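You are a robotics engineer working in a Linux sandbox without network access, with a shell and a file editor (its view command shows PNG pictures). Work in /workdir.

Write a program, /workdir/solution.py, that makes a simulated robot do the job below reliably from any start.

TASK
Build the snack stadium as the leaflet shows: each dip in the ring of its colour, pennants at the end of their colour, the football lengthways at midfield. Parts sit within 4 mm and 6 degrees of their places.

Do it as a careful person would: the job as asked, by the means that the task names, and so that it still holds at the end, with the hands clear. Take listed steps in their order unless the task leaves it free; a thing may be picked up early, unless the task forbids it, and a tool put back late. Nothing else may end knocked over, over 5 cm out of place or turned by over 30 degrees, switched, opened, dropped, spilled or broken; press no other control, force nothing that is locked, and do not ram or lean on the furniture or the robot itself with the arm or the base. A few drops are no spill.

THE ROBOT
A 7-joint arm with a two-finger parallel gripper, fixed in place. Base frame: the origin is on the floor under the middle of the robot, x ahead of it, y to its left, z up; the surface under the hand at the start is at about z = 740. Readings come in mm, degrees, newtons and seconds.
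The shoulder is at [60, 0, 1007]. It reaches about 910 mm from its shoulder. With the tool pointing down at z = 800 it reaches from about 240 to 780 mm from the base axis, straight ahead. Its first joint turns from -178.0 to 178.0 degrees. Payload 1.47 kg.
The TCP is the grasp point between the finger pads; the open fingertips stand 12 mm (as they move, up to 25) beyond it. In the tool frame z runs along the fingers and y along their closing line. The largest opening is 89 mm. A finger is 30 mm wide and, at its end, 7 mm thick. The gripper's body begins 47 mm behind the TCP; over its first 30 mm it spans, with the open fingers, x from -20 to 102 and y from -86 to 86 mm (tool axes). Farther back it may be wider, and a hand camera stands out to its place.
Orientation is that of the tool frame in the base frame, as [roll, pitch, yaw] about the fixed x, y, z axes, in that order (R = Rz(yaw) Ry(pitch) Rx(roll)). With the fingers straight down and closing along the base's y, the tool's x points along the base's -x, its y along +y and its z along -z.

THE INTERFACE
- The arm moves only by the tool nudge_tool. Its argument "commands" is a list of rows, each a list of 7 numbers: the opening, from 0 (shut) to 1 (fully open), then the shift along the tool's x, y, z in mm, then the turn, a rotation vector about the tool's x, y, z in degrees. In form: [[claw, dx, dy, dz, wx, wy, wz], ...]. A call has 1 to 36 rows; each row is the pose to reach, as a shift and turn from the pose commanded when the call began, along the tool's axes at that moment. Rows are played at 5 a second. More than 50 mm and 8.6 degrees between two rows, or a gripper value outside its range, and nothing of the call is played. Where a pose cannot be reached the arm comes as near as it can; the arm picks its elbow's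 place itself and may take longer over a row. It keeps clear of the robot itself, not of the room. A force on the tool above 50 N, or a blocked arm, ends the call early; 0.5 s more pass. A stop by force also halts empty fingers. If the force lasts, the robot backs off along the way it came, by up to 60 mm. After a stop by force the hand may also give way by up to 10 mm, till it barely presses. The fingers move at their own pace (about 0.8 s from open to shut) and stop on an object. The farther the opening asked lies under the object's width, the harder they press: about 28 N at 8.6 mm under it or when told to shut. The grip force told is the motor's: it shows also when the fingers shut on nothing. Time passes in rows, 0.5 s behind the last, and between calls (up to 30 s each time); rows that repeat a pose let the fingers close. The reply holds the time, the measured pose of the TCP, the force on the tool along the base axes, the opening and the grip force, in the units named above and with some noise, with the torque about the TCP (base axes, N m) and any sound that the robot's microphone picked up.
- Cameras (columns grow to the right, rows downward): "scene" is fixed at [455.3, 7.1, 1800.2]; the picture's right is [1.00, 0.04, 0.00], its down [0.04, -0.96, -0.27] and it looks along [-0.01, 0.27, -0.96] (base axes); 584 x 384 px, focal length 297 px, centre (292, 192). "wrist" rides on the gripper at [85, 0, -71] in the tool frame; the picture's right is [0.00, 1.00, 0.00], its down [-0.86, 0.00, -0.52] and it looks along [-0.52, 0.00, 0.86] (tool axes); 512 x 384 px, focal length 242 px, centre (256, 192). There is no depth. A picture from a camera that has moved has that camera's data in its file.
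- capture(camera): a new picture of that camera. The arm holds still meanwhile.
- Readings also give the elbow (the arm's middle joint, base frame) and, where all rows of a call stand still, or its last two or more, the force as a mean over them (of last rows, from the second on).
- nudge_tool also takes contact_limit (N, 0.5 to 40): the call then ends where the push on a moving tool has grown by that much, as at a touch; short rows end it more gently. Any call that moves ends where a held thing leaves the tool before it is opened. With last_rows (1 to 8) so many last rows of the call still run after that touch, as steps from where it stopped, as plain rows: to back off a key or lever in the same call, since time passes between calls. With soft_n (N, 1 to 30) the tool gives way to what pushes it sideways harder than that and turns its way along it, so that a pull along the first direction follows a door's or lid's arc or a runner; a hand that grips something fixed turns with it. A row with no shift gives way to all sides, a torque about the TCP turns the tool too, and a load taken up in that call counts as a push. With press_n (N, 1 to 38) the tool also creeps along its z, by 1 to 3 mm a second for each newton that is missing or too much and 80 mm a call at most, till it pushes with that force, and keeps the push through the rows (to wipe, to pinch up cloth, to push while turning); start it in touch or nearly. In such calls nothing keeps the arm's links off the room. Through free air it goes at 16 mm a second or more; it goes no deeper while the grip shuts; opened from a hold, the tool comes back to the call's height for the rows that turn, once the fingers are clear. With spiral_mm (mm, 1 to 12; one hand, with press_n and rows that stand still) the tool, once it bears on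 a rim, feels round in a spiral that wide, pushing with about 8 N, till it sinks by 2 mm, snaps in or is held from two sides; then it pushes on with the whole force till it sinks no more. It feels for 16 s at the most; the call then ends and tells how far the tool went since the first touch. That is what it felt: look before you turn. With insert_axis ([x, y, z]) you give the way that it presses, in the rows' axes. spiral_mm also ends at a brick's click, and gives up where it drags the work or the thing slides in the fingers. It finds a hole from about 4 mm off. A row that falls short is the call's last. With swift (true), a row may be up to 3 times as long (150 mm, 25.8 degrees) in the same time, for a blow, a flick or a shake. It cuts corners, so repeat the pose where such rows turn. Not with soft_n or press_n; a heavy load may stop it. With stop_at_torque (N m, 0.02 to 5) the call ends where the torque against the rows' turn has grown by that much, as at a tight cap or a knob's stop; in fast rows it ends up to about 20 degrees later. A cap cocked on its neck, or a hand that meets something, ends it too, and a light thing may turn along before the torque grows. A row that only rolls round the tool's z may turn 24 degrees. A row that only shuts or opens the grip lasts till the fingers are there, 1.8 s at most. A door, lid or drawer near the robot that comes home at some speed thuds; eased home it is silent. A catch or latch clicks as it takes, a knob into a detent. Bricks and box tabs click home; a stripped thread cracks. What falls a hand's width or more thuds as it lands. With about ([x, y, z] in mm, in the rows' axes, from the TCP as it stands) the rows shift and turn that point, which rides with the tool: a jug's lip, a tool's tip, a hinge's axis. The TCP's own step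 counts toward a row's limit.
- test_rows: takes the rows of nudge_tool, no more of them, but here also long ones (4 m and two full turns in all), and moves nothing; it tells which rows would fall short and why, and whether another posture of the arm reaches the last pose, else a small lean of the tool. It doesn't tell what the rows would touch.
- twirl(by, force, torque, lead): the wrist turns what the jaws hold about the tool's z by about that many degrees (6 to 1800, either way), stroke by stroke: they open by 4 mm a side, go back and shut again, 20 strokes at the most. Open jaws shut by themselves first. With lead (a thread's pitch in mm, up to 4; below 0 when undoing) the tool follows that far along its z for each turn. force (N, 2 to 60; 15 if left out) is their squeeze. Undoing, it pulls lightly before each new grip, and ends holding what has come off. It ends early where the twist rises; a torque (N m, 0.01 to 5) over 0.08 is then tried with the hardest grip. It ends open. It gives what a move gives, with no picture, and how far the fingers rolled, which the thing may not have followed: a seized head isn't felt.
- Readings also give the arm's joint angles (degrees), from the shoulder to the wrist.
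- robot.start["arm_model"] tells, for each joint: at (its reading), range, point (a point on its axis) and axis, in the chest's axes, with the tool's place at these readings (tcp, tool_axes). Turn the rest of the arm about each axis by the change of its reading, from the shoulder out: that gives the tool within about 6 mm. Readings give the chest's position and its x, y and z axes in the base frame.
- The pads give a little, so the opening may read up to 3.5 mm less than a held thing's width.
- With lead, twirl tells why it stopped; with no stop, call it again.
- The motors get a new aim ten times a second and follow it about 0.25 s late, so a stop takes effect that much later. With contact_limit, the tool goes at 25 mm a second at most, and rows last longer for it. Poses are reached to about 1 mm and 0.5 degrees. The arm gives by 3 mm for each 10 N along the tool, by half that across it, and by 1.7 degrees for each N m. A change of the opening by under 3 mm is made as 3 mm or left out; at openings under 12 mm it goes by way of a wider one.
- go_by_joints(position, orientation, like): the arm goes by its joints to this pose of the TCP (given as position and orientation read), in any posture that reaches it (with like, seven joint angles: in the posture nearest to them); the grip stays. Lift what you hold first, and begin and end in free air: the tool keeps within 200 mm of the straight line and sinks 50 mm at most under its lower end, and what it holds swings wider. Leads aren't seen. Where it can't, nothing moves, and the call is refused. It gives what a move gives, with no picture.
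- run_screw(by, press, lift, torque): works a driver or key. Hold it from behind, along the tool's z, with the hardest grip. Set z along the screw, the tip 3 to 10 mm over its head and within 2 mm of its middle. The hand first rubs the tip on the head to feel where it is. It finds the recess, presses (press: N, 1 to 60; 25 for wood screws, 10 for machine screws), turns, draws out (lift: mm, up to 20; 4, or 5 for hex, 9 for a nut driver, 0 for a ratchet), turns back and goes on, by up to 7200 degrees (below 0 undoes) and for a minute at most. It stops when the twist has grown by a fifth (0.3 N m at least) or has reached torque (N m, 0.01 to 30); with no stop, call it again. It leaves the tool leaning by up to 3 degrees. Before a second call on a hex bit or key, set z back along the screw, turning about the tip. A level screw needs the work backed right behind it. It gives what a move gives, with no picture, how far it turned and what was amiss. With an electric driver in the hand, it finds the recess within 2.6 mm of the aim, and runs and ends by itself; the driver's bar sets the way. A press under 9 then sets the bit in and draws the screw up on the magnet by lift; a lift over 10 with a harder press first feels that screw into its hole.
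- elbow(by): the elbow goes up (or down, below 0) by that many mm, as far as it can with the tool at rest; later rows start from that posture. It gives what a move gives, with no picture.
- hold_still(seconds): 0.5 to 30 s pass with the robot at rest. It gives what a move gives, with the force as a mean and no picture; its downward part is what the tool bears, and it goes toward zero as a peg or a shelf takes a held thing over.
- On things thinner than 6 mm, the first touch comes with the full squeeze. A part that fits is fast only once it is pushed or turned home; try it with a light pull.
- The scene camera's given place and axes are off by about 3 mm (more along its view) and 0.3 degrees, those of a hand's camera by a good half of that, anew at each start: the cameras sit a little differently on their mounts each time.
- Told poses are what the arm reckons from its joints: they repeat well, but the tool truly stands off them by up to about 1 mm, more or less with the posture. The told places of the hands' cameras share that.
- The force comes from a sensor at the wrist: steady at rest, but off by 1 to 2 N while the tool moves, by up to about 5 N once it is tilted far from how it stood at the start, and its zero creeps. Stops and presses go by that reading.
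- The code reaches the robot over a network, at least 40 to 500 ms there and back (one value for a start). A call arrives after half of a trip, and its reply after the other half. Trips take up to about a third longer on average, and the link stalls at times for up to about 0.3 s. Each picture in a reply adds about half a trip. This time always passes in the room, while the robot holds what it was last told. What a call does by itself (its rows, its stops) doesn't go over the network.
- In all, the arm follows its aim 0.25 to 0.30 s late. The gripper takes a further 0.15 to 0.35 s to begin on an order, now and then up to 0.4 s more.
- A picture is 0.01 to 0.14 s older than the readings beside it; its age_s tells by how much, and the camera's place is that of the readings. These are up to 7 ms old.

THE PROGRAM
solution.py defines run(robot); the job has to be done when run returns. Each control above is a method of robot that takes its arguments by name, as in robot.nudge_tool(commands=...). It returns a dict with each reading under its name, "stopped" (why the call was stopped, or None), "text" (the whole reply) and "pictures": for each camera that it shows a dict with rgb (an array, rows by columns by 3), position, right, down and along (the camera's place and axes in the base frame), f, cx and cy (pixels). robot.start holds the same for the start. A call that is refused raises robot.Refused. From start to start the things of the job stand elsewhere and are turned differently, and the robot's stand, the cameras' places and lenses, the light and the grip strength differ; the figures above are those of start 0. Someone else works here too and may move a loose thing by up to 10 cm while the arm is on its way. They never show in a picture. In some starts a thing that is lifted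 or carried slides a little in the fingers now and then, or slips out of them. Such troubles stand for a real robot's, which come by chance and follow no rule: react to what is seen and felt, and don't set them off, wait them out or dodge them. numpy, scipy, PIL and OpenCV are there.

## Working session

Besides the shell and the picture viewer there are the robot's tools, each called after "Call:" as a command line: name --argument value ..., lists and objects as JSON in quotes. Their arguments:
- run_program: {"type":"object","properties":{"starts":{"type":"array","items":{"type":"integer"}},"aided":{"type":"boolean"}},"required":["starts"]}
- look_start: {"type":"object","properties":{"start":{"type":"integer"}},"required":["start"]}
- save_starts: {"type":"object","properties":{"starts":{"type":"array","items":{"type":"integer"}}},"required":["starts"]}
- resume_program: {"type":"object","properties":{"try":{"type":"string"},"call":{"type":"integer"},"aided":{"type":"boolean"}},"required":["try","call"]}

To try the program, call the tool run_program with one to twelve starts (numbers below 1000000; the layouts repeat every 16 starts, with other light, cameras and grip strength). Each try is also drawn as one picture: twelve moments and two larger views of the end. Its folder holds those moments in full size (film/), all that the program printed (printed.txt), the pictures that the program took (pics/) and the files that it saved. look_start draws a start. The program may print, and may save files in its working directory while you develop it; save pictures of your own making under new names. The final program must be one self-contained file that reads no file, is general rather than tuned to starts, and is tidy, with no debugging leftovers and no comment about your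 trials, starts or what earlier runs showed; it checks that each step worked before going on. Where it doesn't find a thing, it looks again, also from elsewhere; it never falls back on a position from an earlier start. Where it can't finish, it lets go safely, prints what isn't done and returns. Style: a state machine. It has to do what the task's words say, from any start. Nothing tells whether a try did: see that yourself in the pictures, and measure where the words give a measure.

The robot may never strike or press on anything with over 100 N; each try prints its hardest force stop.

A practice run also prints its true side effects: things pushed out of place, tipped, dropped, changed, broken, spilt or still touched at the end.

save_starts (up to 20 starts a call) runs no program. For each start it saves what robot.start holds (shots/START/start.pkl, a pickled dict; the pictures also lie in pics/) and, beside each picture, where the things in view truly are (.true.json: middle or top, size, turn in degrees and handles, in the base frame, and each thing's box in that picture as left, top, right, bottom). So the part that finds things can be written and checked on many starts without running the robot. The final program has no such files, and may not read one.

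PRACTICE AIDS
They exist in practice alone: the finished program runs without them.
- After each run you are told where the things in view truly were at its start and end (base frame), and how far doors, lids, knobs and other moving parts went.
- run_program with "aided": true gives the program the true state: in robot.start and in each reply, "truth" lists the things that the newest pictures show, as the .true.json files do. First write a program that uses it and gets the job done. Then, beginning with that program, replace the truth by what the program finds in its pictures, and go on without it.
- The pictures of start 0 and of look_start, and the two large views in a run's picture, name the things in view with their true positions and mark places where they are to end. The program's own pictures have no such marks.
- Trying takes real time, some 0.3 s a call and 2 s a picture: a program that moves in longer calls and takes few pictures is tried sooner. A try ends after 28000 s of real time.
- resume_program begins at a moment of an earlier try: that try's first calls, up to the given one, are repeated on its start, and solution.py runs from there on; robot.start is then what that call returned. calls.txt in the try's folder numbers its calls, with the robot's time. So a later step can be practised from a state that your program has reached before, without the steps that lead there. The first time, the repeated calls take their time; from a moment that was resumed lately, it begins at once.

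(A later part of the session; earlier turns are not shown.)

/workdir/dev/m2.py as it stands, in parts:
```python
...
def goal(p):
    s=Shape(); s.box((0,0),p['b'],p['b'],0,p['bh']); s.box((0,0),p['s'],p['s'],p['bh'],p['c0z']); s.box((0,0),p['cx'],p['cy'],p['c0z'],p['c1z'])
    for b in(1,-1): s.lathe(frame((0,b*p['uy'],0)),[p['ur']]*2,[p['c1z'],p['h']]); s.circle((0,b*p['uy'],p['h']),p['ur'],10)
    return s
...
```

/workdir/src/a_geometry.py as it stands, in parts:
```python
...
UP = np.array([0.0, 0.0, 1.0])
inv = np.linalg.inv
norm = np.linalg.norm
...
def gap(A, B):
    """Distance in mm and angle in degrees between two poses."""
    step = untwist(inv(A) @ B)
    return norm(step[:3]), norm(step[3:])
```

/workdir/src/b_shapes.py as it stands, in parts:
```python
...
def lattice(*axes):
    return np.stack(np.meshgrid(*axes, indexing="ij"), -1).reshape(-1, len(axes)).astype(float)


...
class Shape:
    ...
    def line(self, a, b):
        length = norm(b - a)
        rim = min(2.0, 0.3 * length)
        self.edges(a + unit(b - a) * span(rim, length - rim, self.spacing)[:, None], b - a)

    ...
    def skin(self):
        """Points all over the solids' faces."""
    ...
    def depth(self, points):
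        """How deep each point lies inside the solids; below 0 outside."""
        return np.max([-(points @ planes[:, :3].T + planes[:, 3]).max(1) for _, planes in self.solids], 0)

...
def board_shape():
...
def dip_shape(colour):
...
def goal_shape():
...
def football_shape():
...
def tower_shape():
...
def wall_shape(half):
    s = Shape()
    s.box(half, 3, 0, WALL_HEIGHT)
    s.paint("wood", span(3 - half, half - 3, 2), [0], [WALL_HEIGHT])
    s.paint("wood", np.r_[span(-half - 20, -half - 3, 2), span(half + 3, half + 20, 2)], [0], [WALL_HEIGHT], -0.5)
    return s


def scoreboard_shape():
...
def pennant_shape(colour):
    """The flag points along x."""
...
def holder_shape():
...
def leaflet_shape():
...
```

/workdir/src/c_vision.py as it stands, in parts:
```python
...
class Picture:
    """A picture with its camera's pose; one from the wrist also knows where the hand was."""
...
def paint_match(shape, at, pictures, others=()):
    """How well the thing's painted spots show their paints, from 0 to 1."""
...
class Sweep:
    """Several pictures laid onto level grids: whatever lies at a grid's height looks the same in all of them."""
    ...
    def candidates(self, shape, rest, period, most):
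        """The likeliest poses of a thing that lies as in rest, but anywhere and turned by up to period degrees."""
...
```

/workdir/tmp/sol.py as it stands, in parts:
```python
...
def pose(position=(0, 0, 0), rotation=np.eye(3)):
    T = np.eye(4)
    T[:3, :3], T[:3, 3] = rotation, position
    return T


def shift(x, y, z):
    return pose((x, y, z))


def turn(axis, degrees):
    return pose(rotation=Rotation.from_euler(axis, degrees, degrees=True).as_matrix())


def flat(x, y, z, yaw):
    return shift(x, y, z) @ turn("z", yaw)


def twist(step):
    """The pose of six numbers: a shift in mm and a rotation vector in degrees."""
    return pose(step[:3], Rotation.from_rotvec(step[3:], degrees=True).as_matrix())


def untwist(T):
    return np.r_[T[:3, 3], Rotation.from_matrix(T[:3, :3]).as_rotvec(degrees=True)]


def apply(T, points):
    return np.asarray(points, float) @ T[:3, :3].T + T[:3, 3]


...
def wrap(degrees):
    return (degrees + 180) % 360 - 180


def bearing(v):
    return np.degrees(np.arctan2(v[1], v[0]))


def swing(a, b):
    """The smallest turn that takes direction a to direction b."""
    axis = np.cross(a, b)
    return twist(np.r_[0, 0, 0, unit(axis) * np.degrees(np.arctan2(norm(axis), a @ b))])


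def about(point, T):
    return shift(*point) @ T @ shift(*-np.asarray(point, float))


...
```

View /workdir/tmp/a.png

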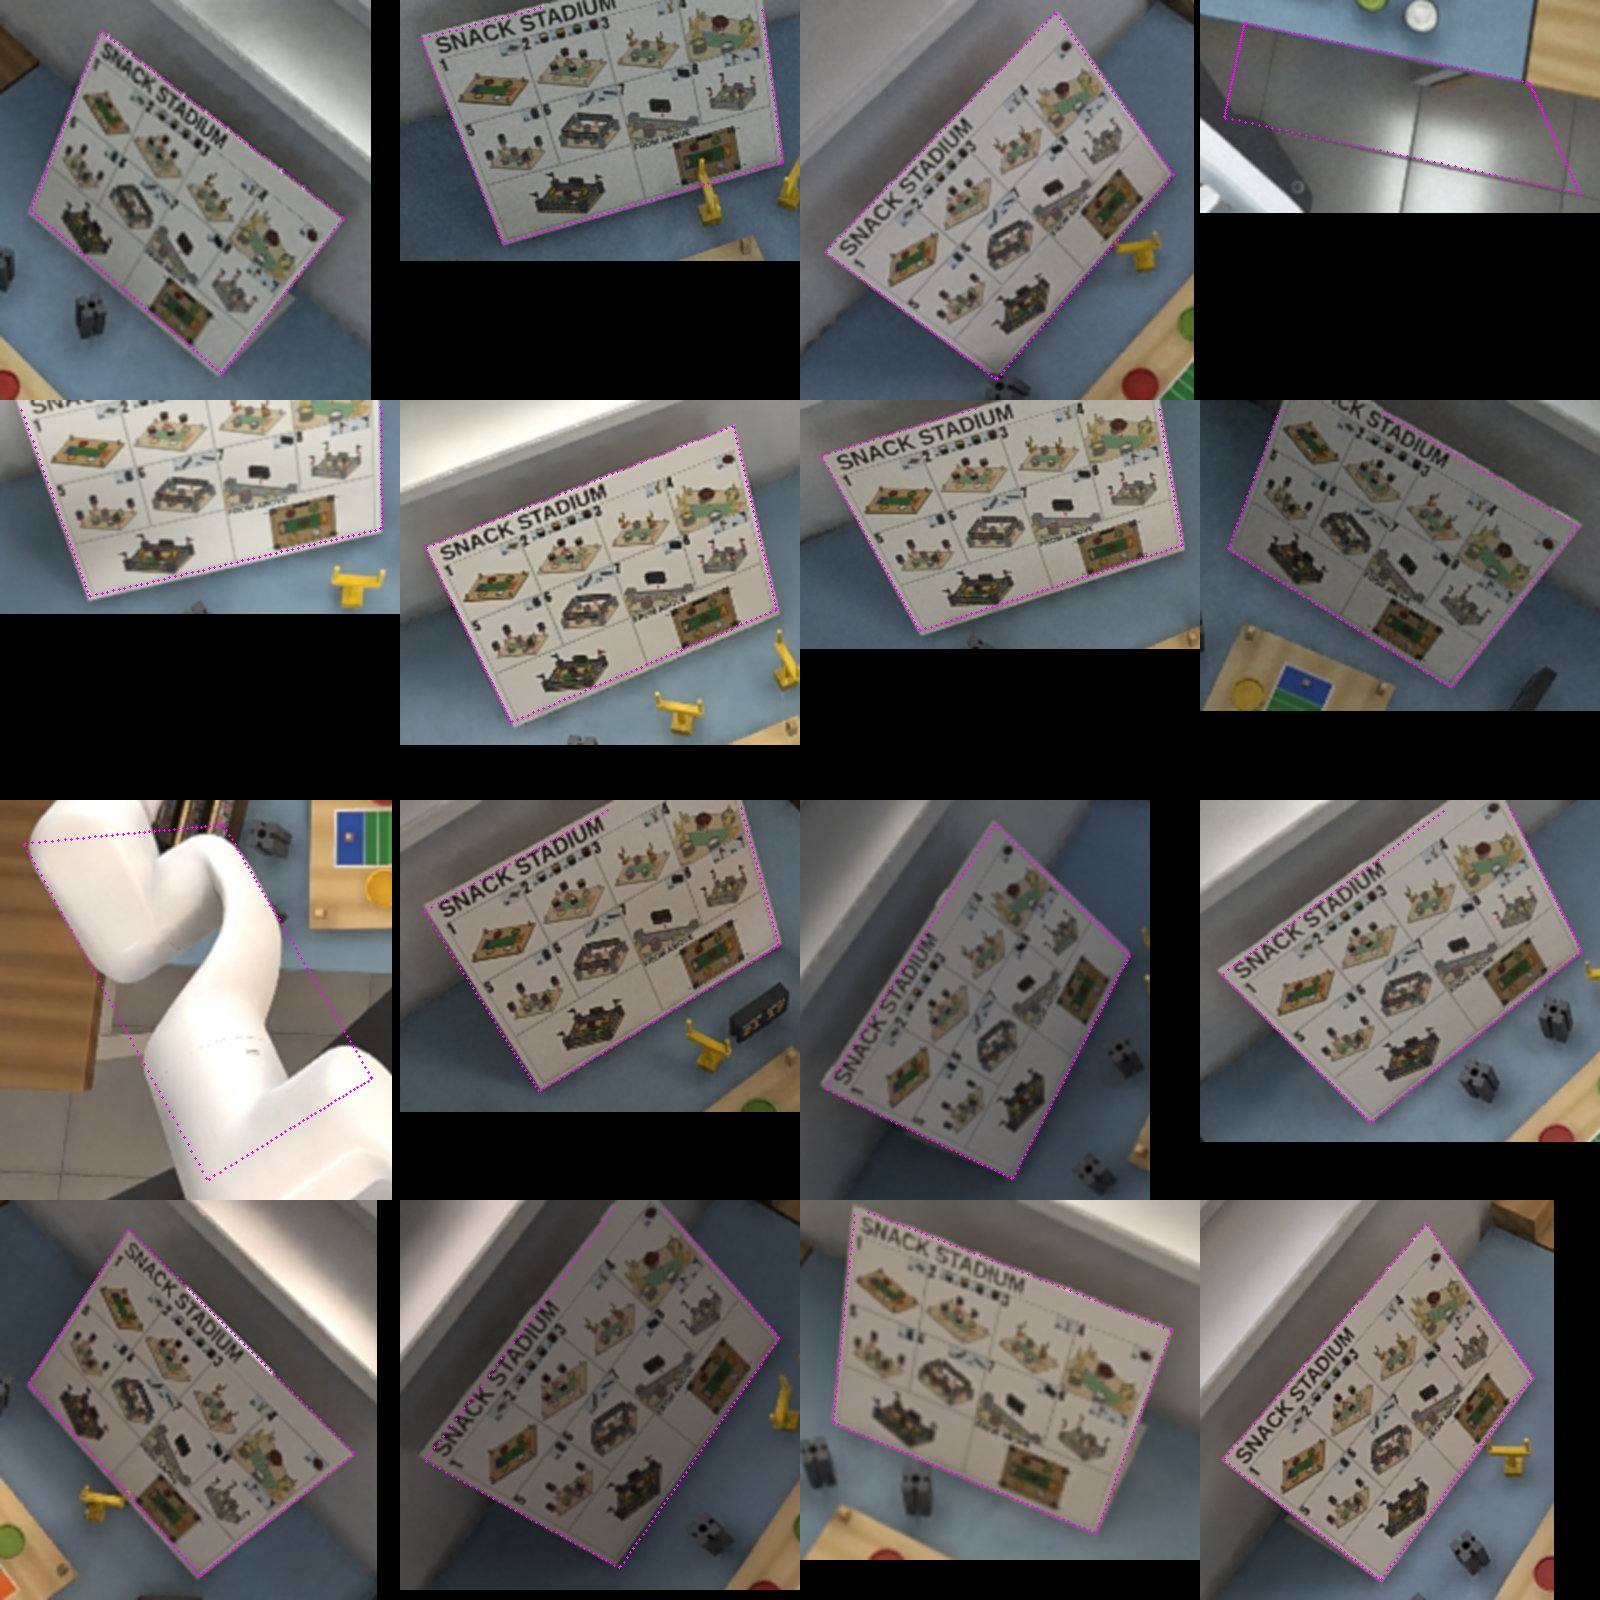

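```bash
cd /workdir; cat > src/d_parts.py <<'E'
# ---------------------------------------------------------------- parts and their places

FLIP = turn("x", 180)
PADS = (0, 0, 12)


@dataclass(eq=False)
class Grip:
    tool: np.ndarray
    width: float
    cost: float


def grips(width, heights, tilts, yaws=(0,), xs=(0,), cost=0.0):
    """Grips from above, the preferred values first. Tilt raises the camera's side about the closing line."""
    return [Grip(turn("z", yaw) @ shift(x, 0, height) @ FLIP @ about(PADS, turn("y", tilt)), width,
                 cost + 0.7 * i + 0.6 * j + 0.3 * k + 1.5 * n)
            for i, height in enumerate(heights) for j, tilt in enumerate(tilts)
            for k, x in enumerate(xs) for n, yaw in enumerate(yaws)]


@dataclass(eq=False)
class Kind:
    name: str
    shape: Shape
    period: int                 # it looks the same after this turn; 0 for a round thing
    cell: float = 2             # the grid on which it is searched
    stands: float = 0           # height of its foot over the table as it is supplied
    grips: list = field(default_factory=list)
    entry: float = 0            # how far over its seat it first meets what takes it
    squeeze: float = 12         # how far under its width the jaws are asked to shut
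    press: float = 6            # the push that counts as a touch
    wobble: tuple = (0.15, 0.3)  # how freely it turns between the pads, about the tool's x and z

    @property
    def turns(self):
        return [turn("z", angle) for angle in range(0, 360, self.period or 15)]


TILTS = (0, 10, 20, 28, 35, 42, -10, -20)
BOARD = Kind("board", board_shape(), 360, cell=8)
LEAFLET = Kind("leaflet", leaflet_shape(), 360, cell=8)
HOLDER = Kind("pennant holder", holder_shape(), 180, cell=3)
DIPS = {colour: Kind(colour + " dip", dip_shape(colour), 0, grips=grips(50, (35, 39), (0, 10, 20, 30, -10)),
                     entry=6, squeeze=5, press=4, wobble=(2, 0.1)) for colour in RINGS}
GOAL = Kind("goal post", goal_shape(), 180, entry=12.4,
            grips=grips(12, (73, 79), TILTS, yaws=(90,)) + grips(64, (80, 88), TILTS, cost=5))
FOOTBALL = Kind("football", football_shape(), 180, grips=grips(43.4, (29, 32), (0, 10, 20, 30, -10)),
                entry=1, squeeze=5.4, press=3, wobble=(2, 2))
TOWER = Kind("tower", tower_shape(), 90, grips=grips(36, (66, 73), TILTS), entry=30.3)
LONG_WALL = Kind("long wall", wall_shape(138), 180, cell=3, stands=8, entry=TOWER_HEIGHT,
                 grips=grips(6, (54, 58), (15, 25), xs=(48, 54)) + grips(6, (54, 58), (0,), xs=(55,), cost=1.5))
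SHORT_WALL = Kind("short wall", wall_shape(98), 180, cell=3, stands=8, entry=TOWER_HEIGHT,
                  grips=grips(6, (54, 58, 62, 65), (8, 15, 0, 25), xs=(15, 20, 26)))
SCOREBOARD = Kind("scoreboard", scoreboard_shape(), 180, grips=grips(22, (50, 56), TILTS), entry=14)
PENNANTS = {colour: Kind(colour + " pennant", pennant_shape(colour), 360, stands=6, entry=22, wobble=(0.15, 4),
                         grips=grips(12.2, (79, 85), TILTS, yaws=(0, 180))) for colour in ("blue", "orange")}
WALLS = (LONG_WALL, SHORT_WALL)


@dataclass(eq=False)
class Slot:
    step: int
    kind: Kind
    seat: np.ndarray
    attempts: int = 0

    def __str__(self):
        return "the {} at ({:.0f}, {:.0f}) on the board".format(self.kind.name, *self.seat[:2, 3])


def leaflet_steps():
    """Every part's seat on the board, whose x runs from the blue end to the orange one, in the leaflet's order."""
    slots = [Slot(2, DIPS[colour], shift(x, y, DECK + 0.5)) for colour, (x, y) in RINGS.items()]
    slots += [Slot(3, GOAL, shift(x, y, DECK + 0.5)) for x, y in GOAL_PEGS]
    slots += [Slot(4, FOOTBALL, shift(0, 0, DECK + 0.5))]
    slots += [Slot(5, TOWER, shift(x, y, DECK)) for x, y in CORNERS]
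    slots += [Slot(6, LONG_WALL, shift(0, y, DECK)) for y in (110, -110)]
    slots += [Slot(6, SHORT_WALL, flat(x, 0, DECK, 90)) for x in (150, -150)]
    slots += [Slot(7, SCOREBOARD, shift(0, 110, DECK + WALL_HEIGHT - SCOREBOARD.entry))]
    for x, y in CORNERS:
        kind = PENNANTS["orange" if x > 0 else "blue"]
        slots.append(Slot(8, kind, flat(x, y, DECK + TOWER_HEIGHT - kind.entry, 0 if x > 0 else 180)))
    return slots
E
cat > src/e_world.py <<'E'
# ---------------------------------------------------------------- what stands where

NOMINAL_TABLE = 740.0
ON_TABLE = (4, 4, 0.6, 0.15, 0.15, 5)


def level(T, z):
    return flat(T[0, 3], T[1, 3], z, bearing(T[:3, 0]))


class Thing:
    """One thing. Its pose is kept relative to the board once it stands on it, and is None while it is lost."""

    def __init__(self, kind):
        self.kind, self.shape = kind, kind.shape
        self.base = self.local = self.last_seen = self.slot = None

    @property
    def at(self):
        return self.local if self.base is None or self.local is None else self.base.last_seen @ self.local

    def put(self, at, base=None):
        self.base, self.last_seen = base, at
        self.local = at if base is None else inv(base.last_seen) @ at

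    def lose(self):
        self.last_seen = self.last_seen if self.local is None else self.at
        self.base = self.local = self.slot = None


class Terrain:
    """The height of everything on the table, grown by each of three margins."""

    CELL, HALF, MARGINS = 2, 800, (2, 6, 14)

    def __init__(self, bodies, middle, floor):
        self.corner = middle[:2] - self.HALF
        heights = np.full((2 * self.HALF // self.CELL,) * 2, floor, np.float32)
        for shape, at in bodies:
            for corners, planes in shape.solids:
                cells = self.cells(apply(at, corners))
                grid = lattice(*(range(low, high + 1) for low, high in zip(cells.min(0), cells.max(0))))
                planes = planes @ inv(at)
                slack = 1.0 - (grid * self.CELL + self.corner) @ planes[:, :2].T - planes[:, 3]
                rising = planes[:, 2] > -1e-3
                top = (slack[:, rising] / planes[rising, 2].clip(1e-3)).min(1)
                foot = (slack[:, ~rising] / planes[~rising, 2]).max(1, initial=-1e9)
                keep = top > np.maximum(foot, floor)
                np.maximum.at(heights, tuple(grid[keep].astype(int).T), top[keep] - 1.0)
        self.maps = [cv2.dilate(heights, cv2.getStructuringElement(cv2.MORPH_ELLIPSE, (margin + 1,) * 2)) + margin
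                     for margin in self.MARGINS]

    def cells(self, points):
        return np.round((points[:, :2] - self.corner) / self.CELL).astype(int).clip(0, 2 * self.HALF // self.CELL - 1)

    def rise(self, points):
        """How far the points would have to rise to keep each margin."""
        i, j = self.cells(points).T
        return [(heights[i, j] - points[:, 2]).max() for heights in self.maps]


class World:
    def __init__(self, slots, middle):
        self.table, self.middle = NOMINAL_TABLE, middle
        self.board = Thing(BOARD)
        kinds = sorted((slot.kind for slot in slots), key=lambda kind: -np.ptp(kind.shape.corners, axis=0).max())
        self.things = [self.board, Thing(LEAFLET), Thing(HOLDER)] + [Thing(kind) for kind in kinds]

    def bodies(self, *without):
        return [(thing.shape, thing.at) for thing in self.things if thing.at is not None and thing not in without]

    def terrain(self, *without):
        return Terrain(self.bodies(*without), self.middle, self.table)

    def lost(self):
        return [thing for thing in self.things if thing.at is None]

    def overlaps(self, shape, at):
        points = apply(at, shape.skin[::3])
        return any((other.depth(apply(inv(there), points)) > 1.5).mean() > 0.15 or
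                   (other is not shape and norm(there[:3, 3] - at[:3, 3]) < 3) or (other is shape and norm(there[:3, 3] - at[:3, 3]) < 10)
                   for other, there in self.bodies())

    def measure(self, thing, start, pictures, spread=ON_TABLE, reaches=(5, 3, 2, 1.5, 1.5), prior=None):
        """Fit the thing in the pictures; returns the fit and how well its paint matches there."""
        others = self.bodies(thing)
        found = fit(thing.shape, start, pictures, spread, others, reaches=reaches, prior=prior)
        return found, paint_match(thing.shape, found.at, pictures, others)

    def find(self, things, pictures, middle, half):
        """Search the pictures for these lost things, within a square around middle."""
        sweeps = {}
        for kind in dict.fromkeys(thing.kind for thing in things):
            wanted = [thing for thing in things if thing.kind is kind]
            sweep = sweeps.setdefault(kind.cell, Sweep(pictures, middle, half, kind.cell))
            rest = shift(0, 0, self.table + kind.stands)
            spread = np.array(ON_TABLE) * kind.cell / 2
            ranked = []
            for score, start in sweep.candidates(kind.shape, rest, kind.period, 2 * len(wanted) + 4):
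                if self.overlaps(kind.shape, start):
                    continue
                if kind in PENNANTS.values():
                    start = max((start @ turn("z", yaw) for yaw in range(0, 360, 10)),
                                key=lambda T: paint_match(kind.shape, T, pictures))
                found, paint = self.measure(wanted[0], start, pictures, spread, (kind.cell + 2, 4, 3, 2, 1.5))
                if found.support > 0.4 and paint > 0.35:
                    ranked.append((score * found.support * paint, found.at))
            for _, at in sorted(ranked, key=lambda entry: -entry[0]):
                if wanted and not self.overlaps(kind.shape, at):
                    wanted.pop().put(level(at, rest[2, 3]))

    def confirm(self, thing, pictures):
        """Refresh where the thing stands. False where the pictures show that it is gone, None where they can't tell."""
        if thing.base is not None:
            found, paint = self.measure(thing, thing.at, pictures, (0.6, 0.6, 0.3, 0.2, 0.2, 1.5), (2.5, 1.5, 1.5))
        else:
            height = self.table + min((0, thing.kind.stands), key=lambda z: abs(self.table + z - thing.at[2, 3]))
            found, paint = self.measure(thing, thing.at, pictures, prior=level(thing.at, height))
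        if found.count < 25:
            return None
        if found.support < 0.4:
            return False if found.support < 0.25 or paint < 0.3 else None
        thing.put(found.at, thing.base)
        return True
E
cat > src/f_arm.py <<'E'
# ---------------------------------------------------------------- the arm

FULL_OPENING = 89.0
WRIST_BEHIND, WRIST_ASIDE, ARM_LENGTH = 247.0, 76.0, 648.0


class Interrupted(Exception):
    """A move ended before its goal."""


def eased(curve, mm, degrees):
    """Poses along curve(0..1) that start and end gently and lie no farther apart than this."""
    probes = [curve(s) for s in np.linspace(0, 1, 17)]
    steps = np.array([gap(a, b) for a, b in zip(probes, probes[1:])]) / (mm, degrees)
    way = np.r_[0, np.cumsum(steps.max(1) + 1e-6)]
    t = np.linspace(0, 1, int(np.ceil(1.5 * way[-1])) + 1)[1:]
    return [curve(s) for s in np.interp(way[-1] * (t - np.sin(2 * np.pi * t) / (4 * np.pi)), way, np.linspace(0, 1, 17))]


def straight(start, goal, mm=30, degrees=6):
    step = untwist(inv(start) @ goal)
    return eased(lambda s: start @ twist(s * step), mm, degrees)


class Arm:
    def __init__(self, robot):
        self.robot = robot
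        self.read(robot.start)
        self.aim, self.claw = self.at, self.opening
        self.shoulder = robot.start["chest position"] + np.array(robot.start["arm_model"]["point"][1]) @ np.array(robot.start["chest axes"])
        self.told_mount = inv(self.at) @ Picture(robot.start["pictures"]["wrist"]).camera
        self.mount = np.eye(4)

    def read(self, reply):
        self.at = pose(reply["position"], Rotation.from_euler("xyz", reply["orientation"], degrees=True).as_matrix())
        self.opening, self.stopped = reply["opening"], reply["stopped"]
        self.force, self.torque = np.array(reply["ft_force"]), np.array(reply["ft_torque"])

    def rows(self, poses):
        return [[float(np.clip(self.claw / FULL_OPENING, 0, 1)), *map(float, untwist(inv(self.aim) @ T))] for T in poses]

    def play(self, poses, touch=None):
        """Run through the poses. Returns whether a push of touch newtons ended the move."""
        limits = {} if touch is None else {"contact_limit": touch}
        for first in range(0, len(poses), 36):
            part = poses[first:first + 36]
            self.read(self.robot.nudge_tool(commands=self.rows(part), **limits))
            distance, angle = gap(self.at, part[-1])
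            self.aim = self.at if self.stopped or distance > 8 or angle > 3 else part[-1]
            if touch and self.stopped and "as much as was asked" in self.stopped:
                return True
            if self.aim is self.at:
                raise Interrupted(self.stopped or "the arm fell short")
        return False

    def settle(self, poses):
        """Run through the poses in free air and come to rest; the reading then trims the reckoned aim."""
        self.play(poses + poses[-1:] * 3)
        error = untwist(inv(self.aim) @ self.at)
        self.aim = self.aim @ twist(error * (1.0 if norm(error[:3]) > 1.5 else 0.4))

    def rest(self):
        self.play([self.aim] * 3)

    def set_jaws(self, opening):
        self.claw = opening
        self.play([self.aim] * 4)

    def look(self):
        shot = self.robot.capture(camera="wrist")["pictures"]["wrist"]
        return Picture(shot, self.mount, Picture(shot).camera @ inv(self.told_mount), self.opening)

    def overview(self):
        return Picture(self.robot.capture(camera="scene")["pictures"]["scene"])

    def polar(self, T):
        """Azimuth, radius and height about the shoulder, spin from the outward direction, and the hand's lean."""
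        hand, offset = T @ FLIP, T[:3, 3] - self.shoulder
        lean = swing(hand[2, :3], UP)
        spin = wrap(bearing((hand @ inv(lean))[:3, 0]) - bearing(offset))
        return np.r_[bearing(offset), norm(offset[:2]), T[2, 3], spin, untwist(lean)[3:5]]

    def unpolar(self, q):
        return flat(*self.shoulder[:2], q[2], q[0]) @ flat(q[1], 0, 0, q[3]) @ twist(np.r_[0, 0, 0, q[4:], 0]) @ FLIP

    def slack(self, T):
        """How much reach is to spare at this pose."""
        d = apply(inv(T), self.shoulder) + (0, 0, WRIST_BEHIND)
        return ARM_LENGTH - np.hypot(d[2], norm(d[:2]) - WRIST_ASIDE)

    def route(self, start, goal, terrain, points, lowest):
        """Up, round the shoulder and down, so that the points (tool frame) pass over everything."""
        a, b = self.polar(start), self.polar(goal)
        s = np.linspace(0, 1, 41)
        needs = []
        for q in a + np.outer(s, b - a):
            placed = apply(self.unpolar(q), points)
            needs.append(q[2] + max(0, terrain.rise(placed)[-1] + 8, lowest - placed[:, 2].min()))
        needs = np.maximum(needs, np.maximum(np.r_[needs[1:], 0], np.r_[0, needs[:-1]]))
        heights = np.minimum(np.maximum.accumulate(needs), np.maximum.accumulate(needs[::-1])[::-1])

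        def over(t):
            q = a + t * (b - a)
            q[2] = np.interp(t, s, heights)
            return self.unpolar(q)

        return straight(start, over(0)) + eased(over, 42, 7.5) + straight(over(1), goal)

    def reaches(self, poses):
        """Whether the robot says that it can follow these poses."""
        chosen = [poses[round(i)] for i in np.linspace(0, len(poses) - 1, min(36, len(poses)))]
        try:
            return not self.robot.test_rows(commands=self.rows(chosen)).get("would fall short")
        except self.robot.Refused:
            return False
E
grep -n "would fall\|test" runs/005_start0/printed.txt | cut -c1-700 | head
```

```text
69:{'stopped': None, 'text': 'would fall short: row 2 (row 2: the arm is stretched; short by 300.0 mm and 0.0 degrees; no clear posture reaches the last pose from here)', 'would fall short': 'row 2 (row 2: the arm is stretched; short by 300.0 mm and 0.0 degrees; no clear posture reaches the last pose from here)', 'pictures': {}}
```

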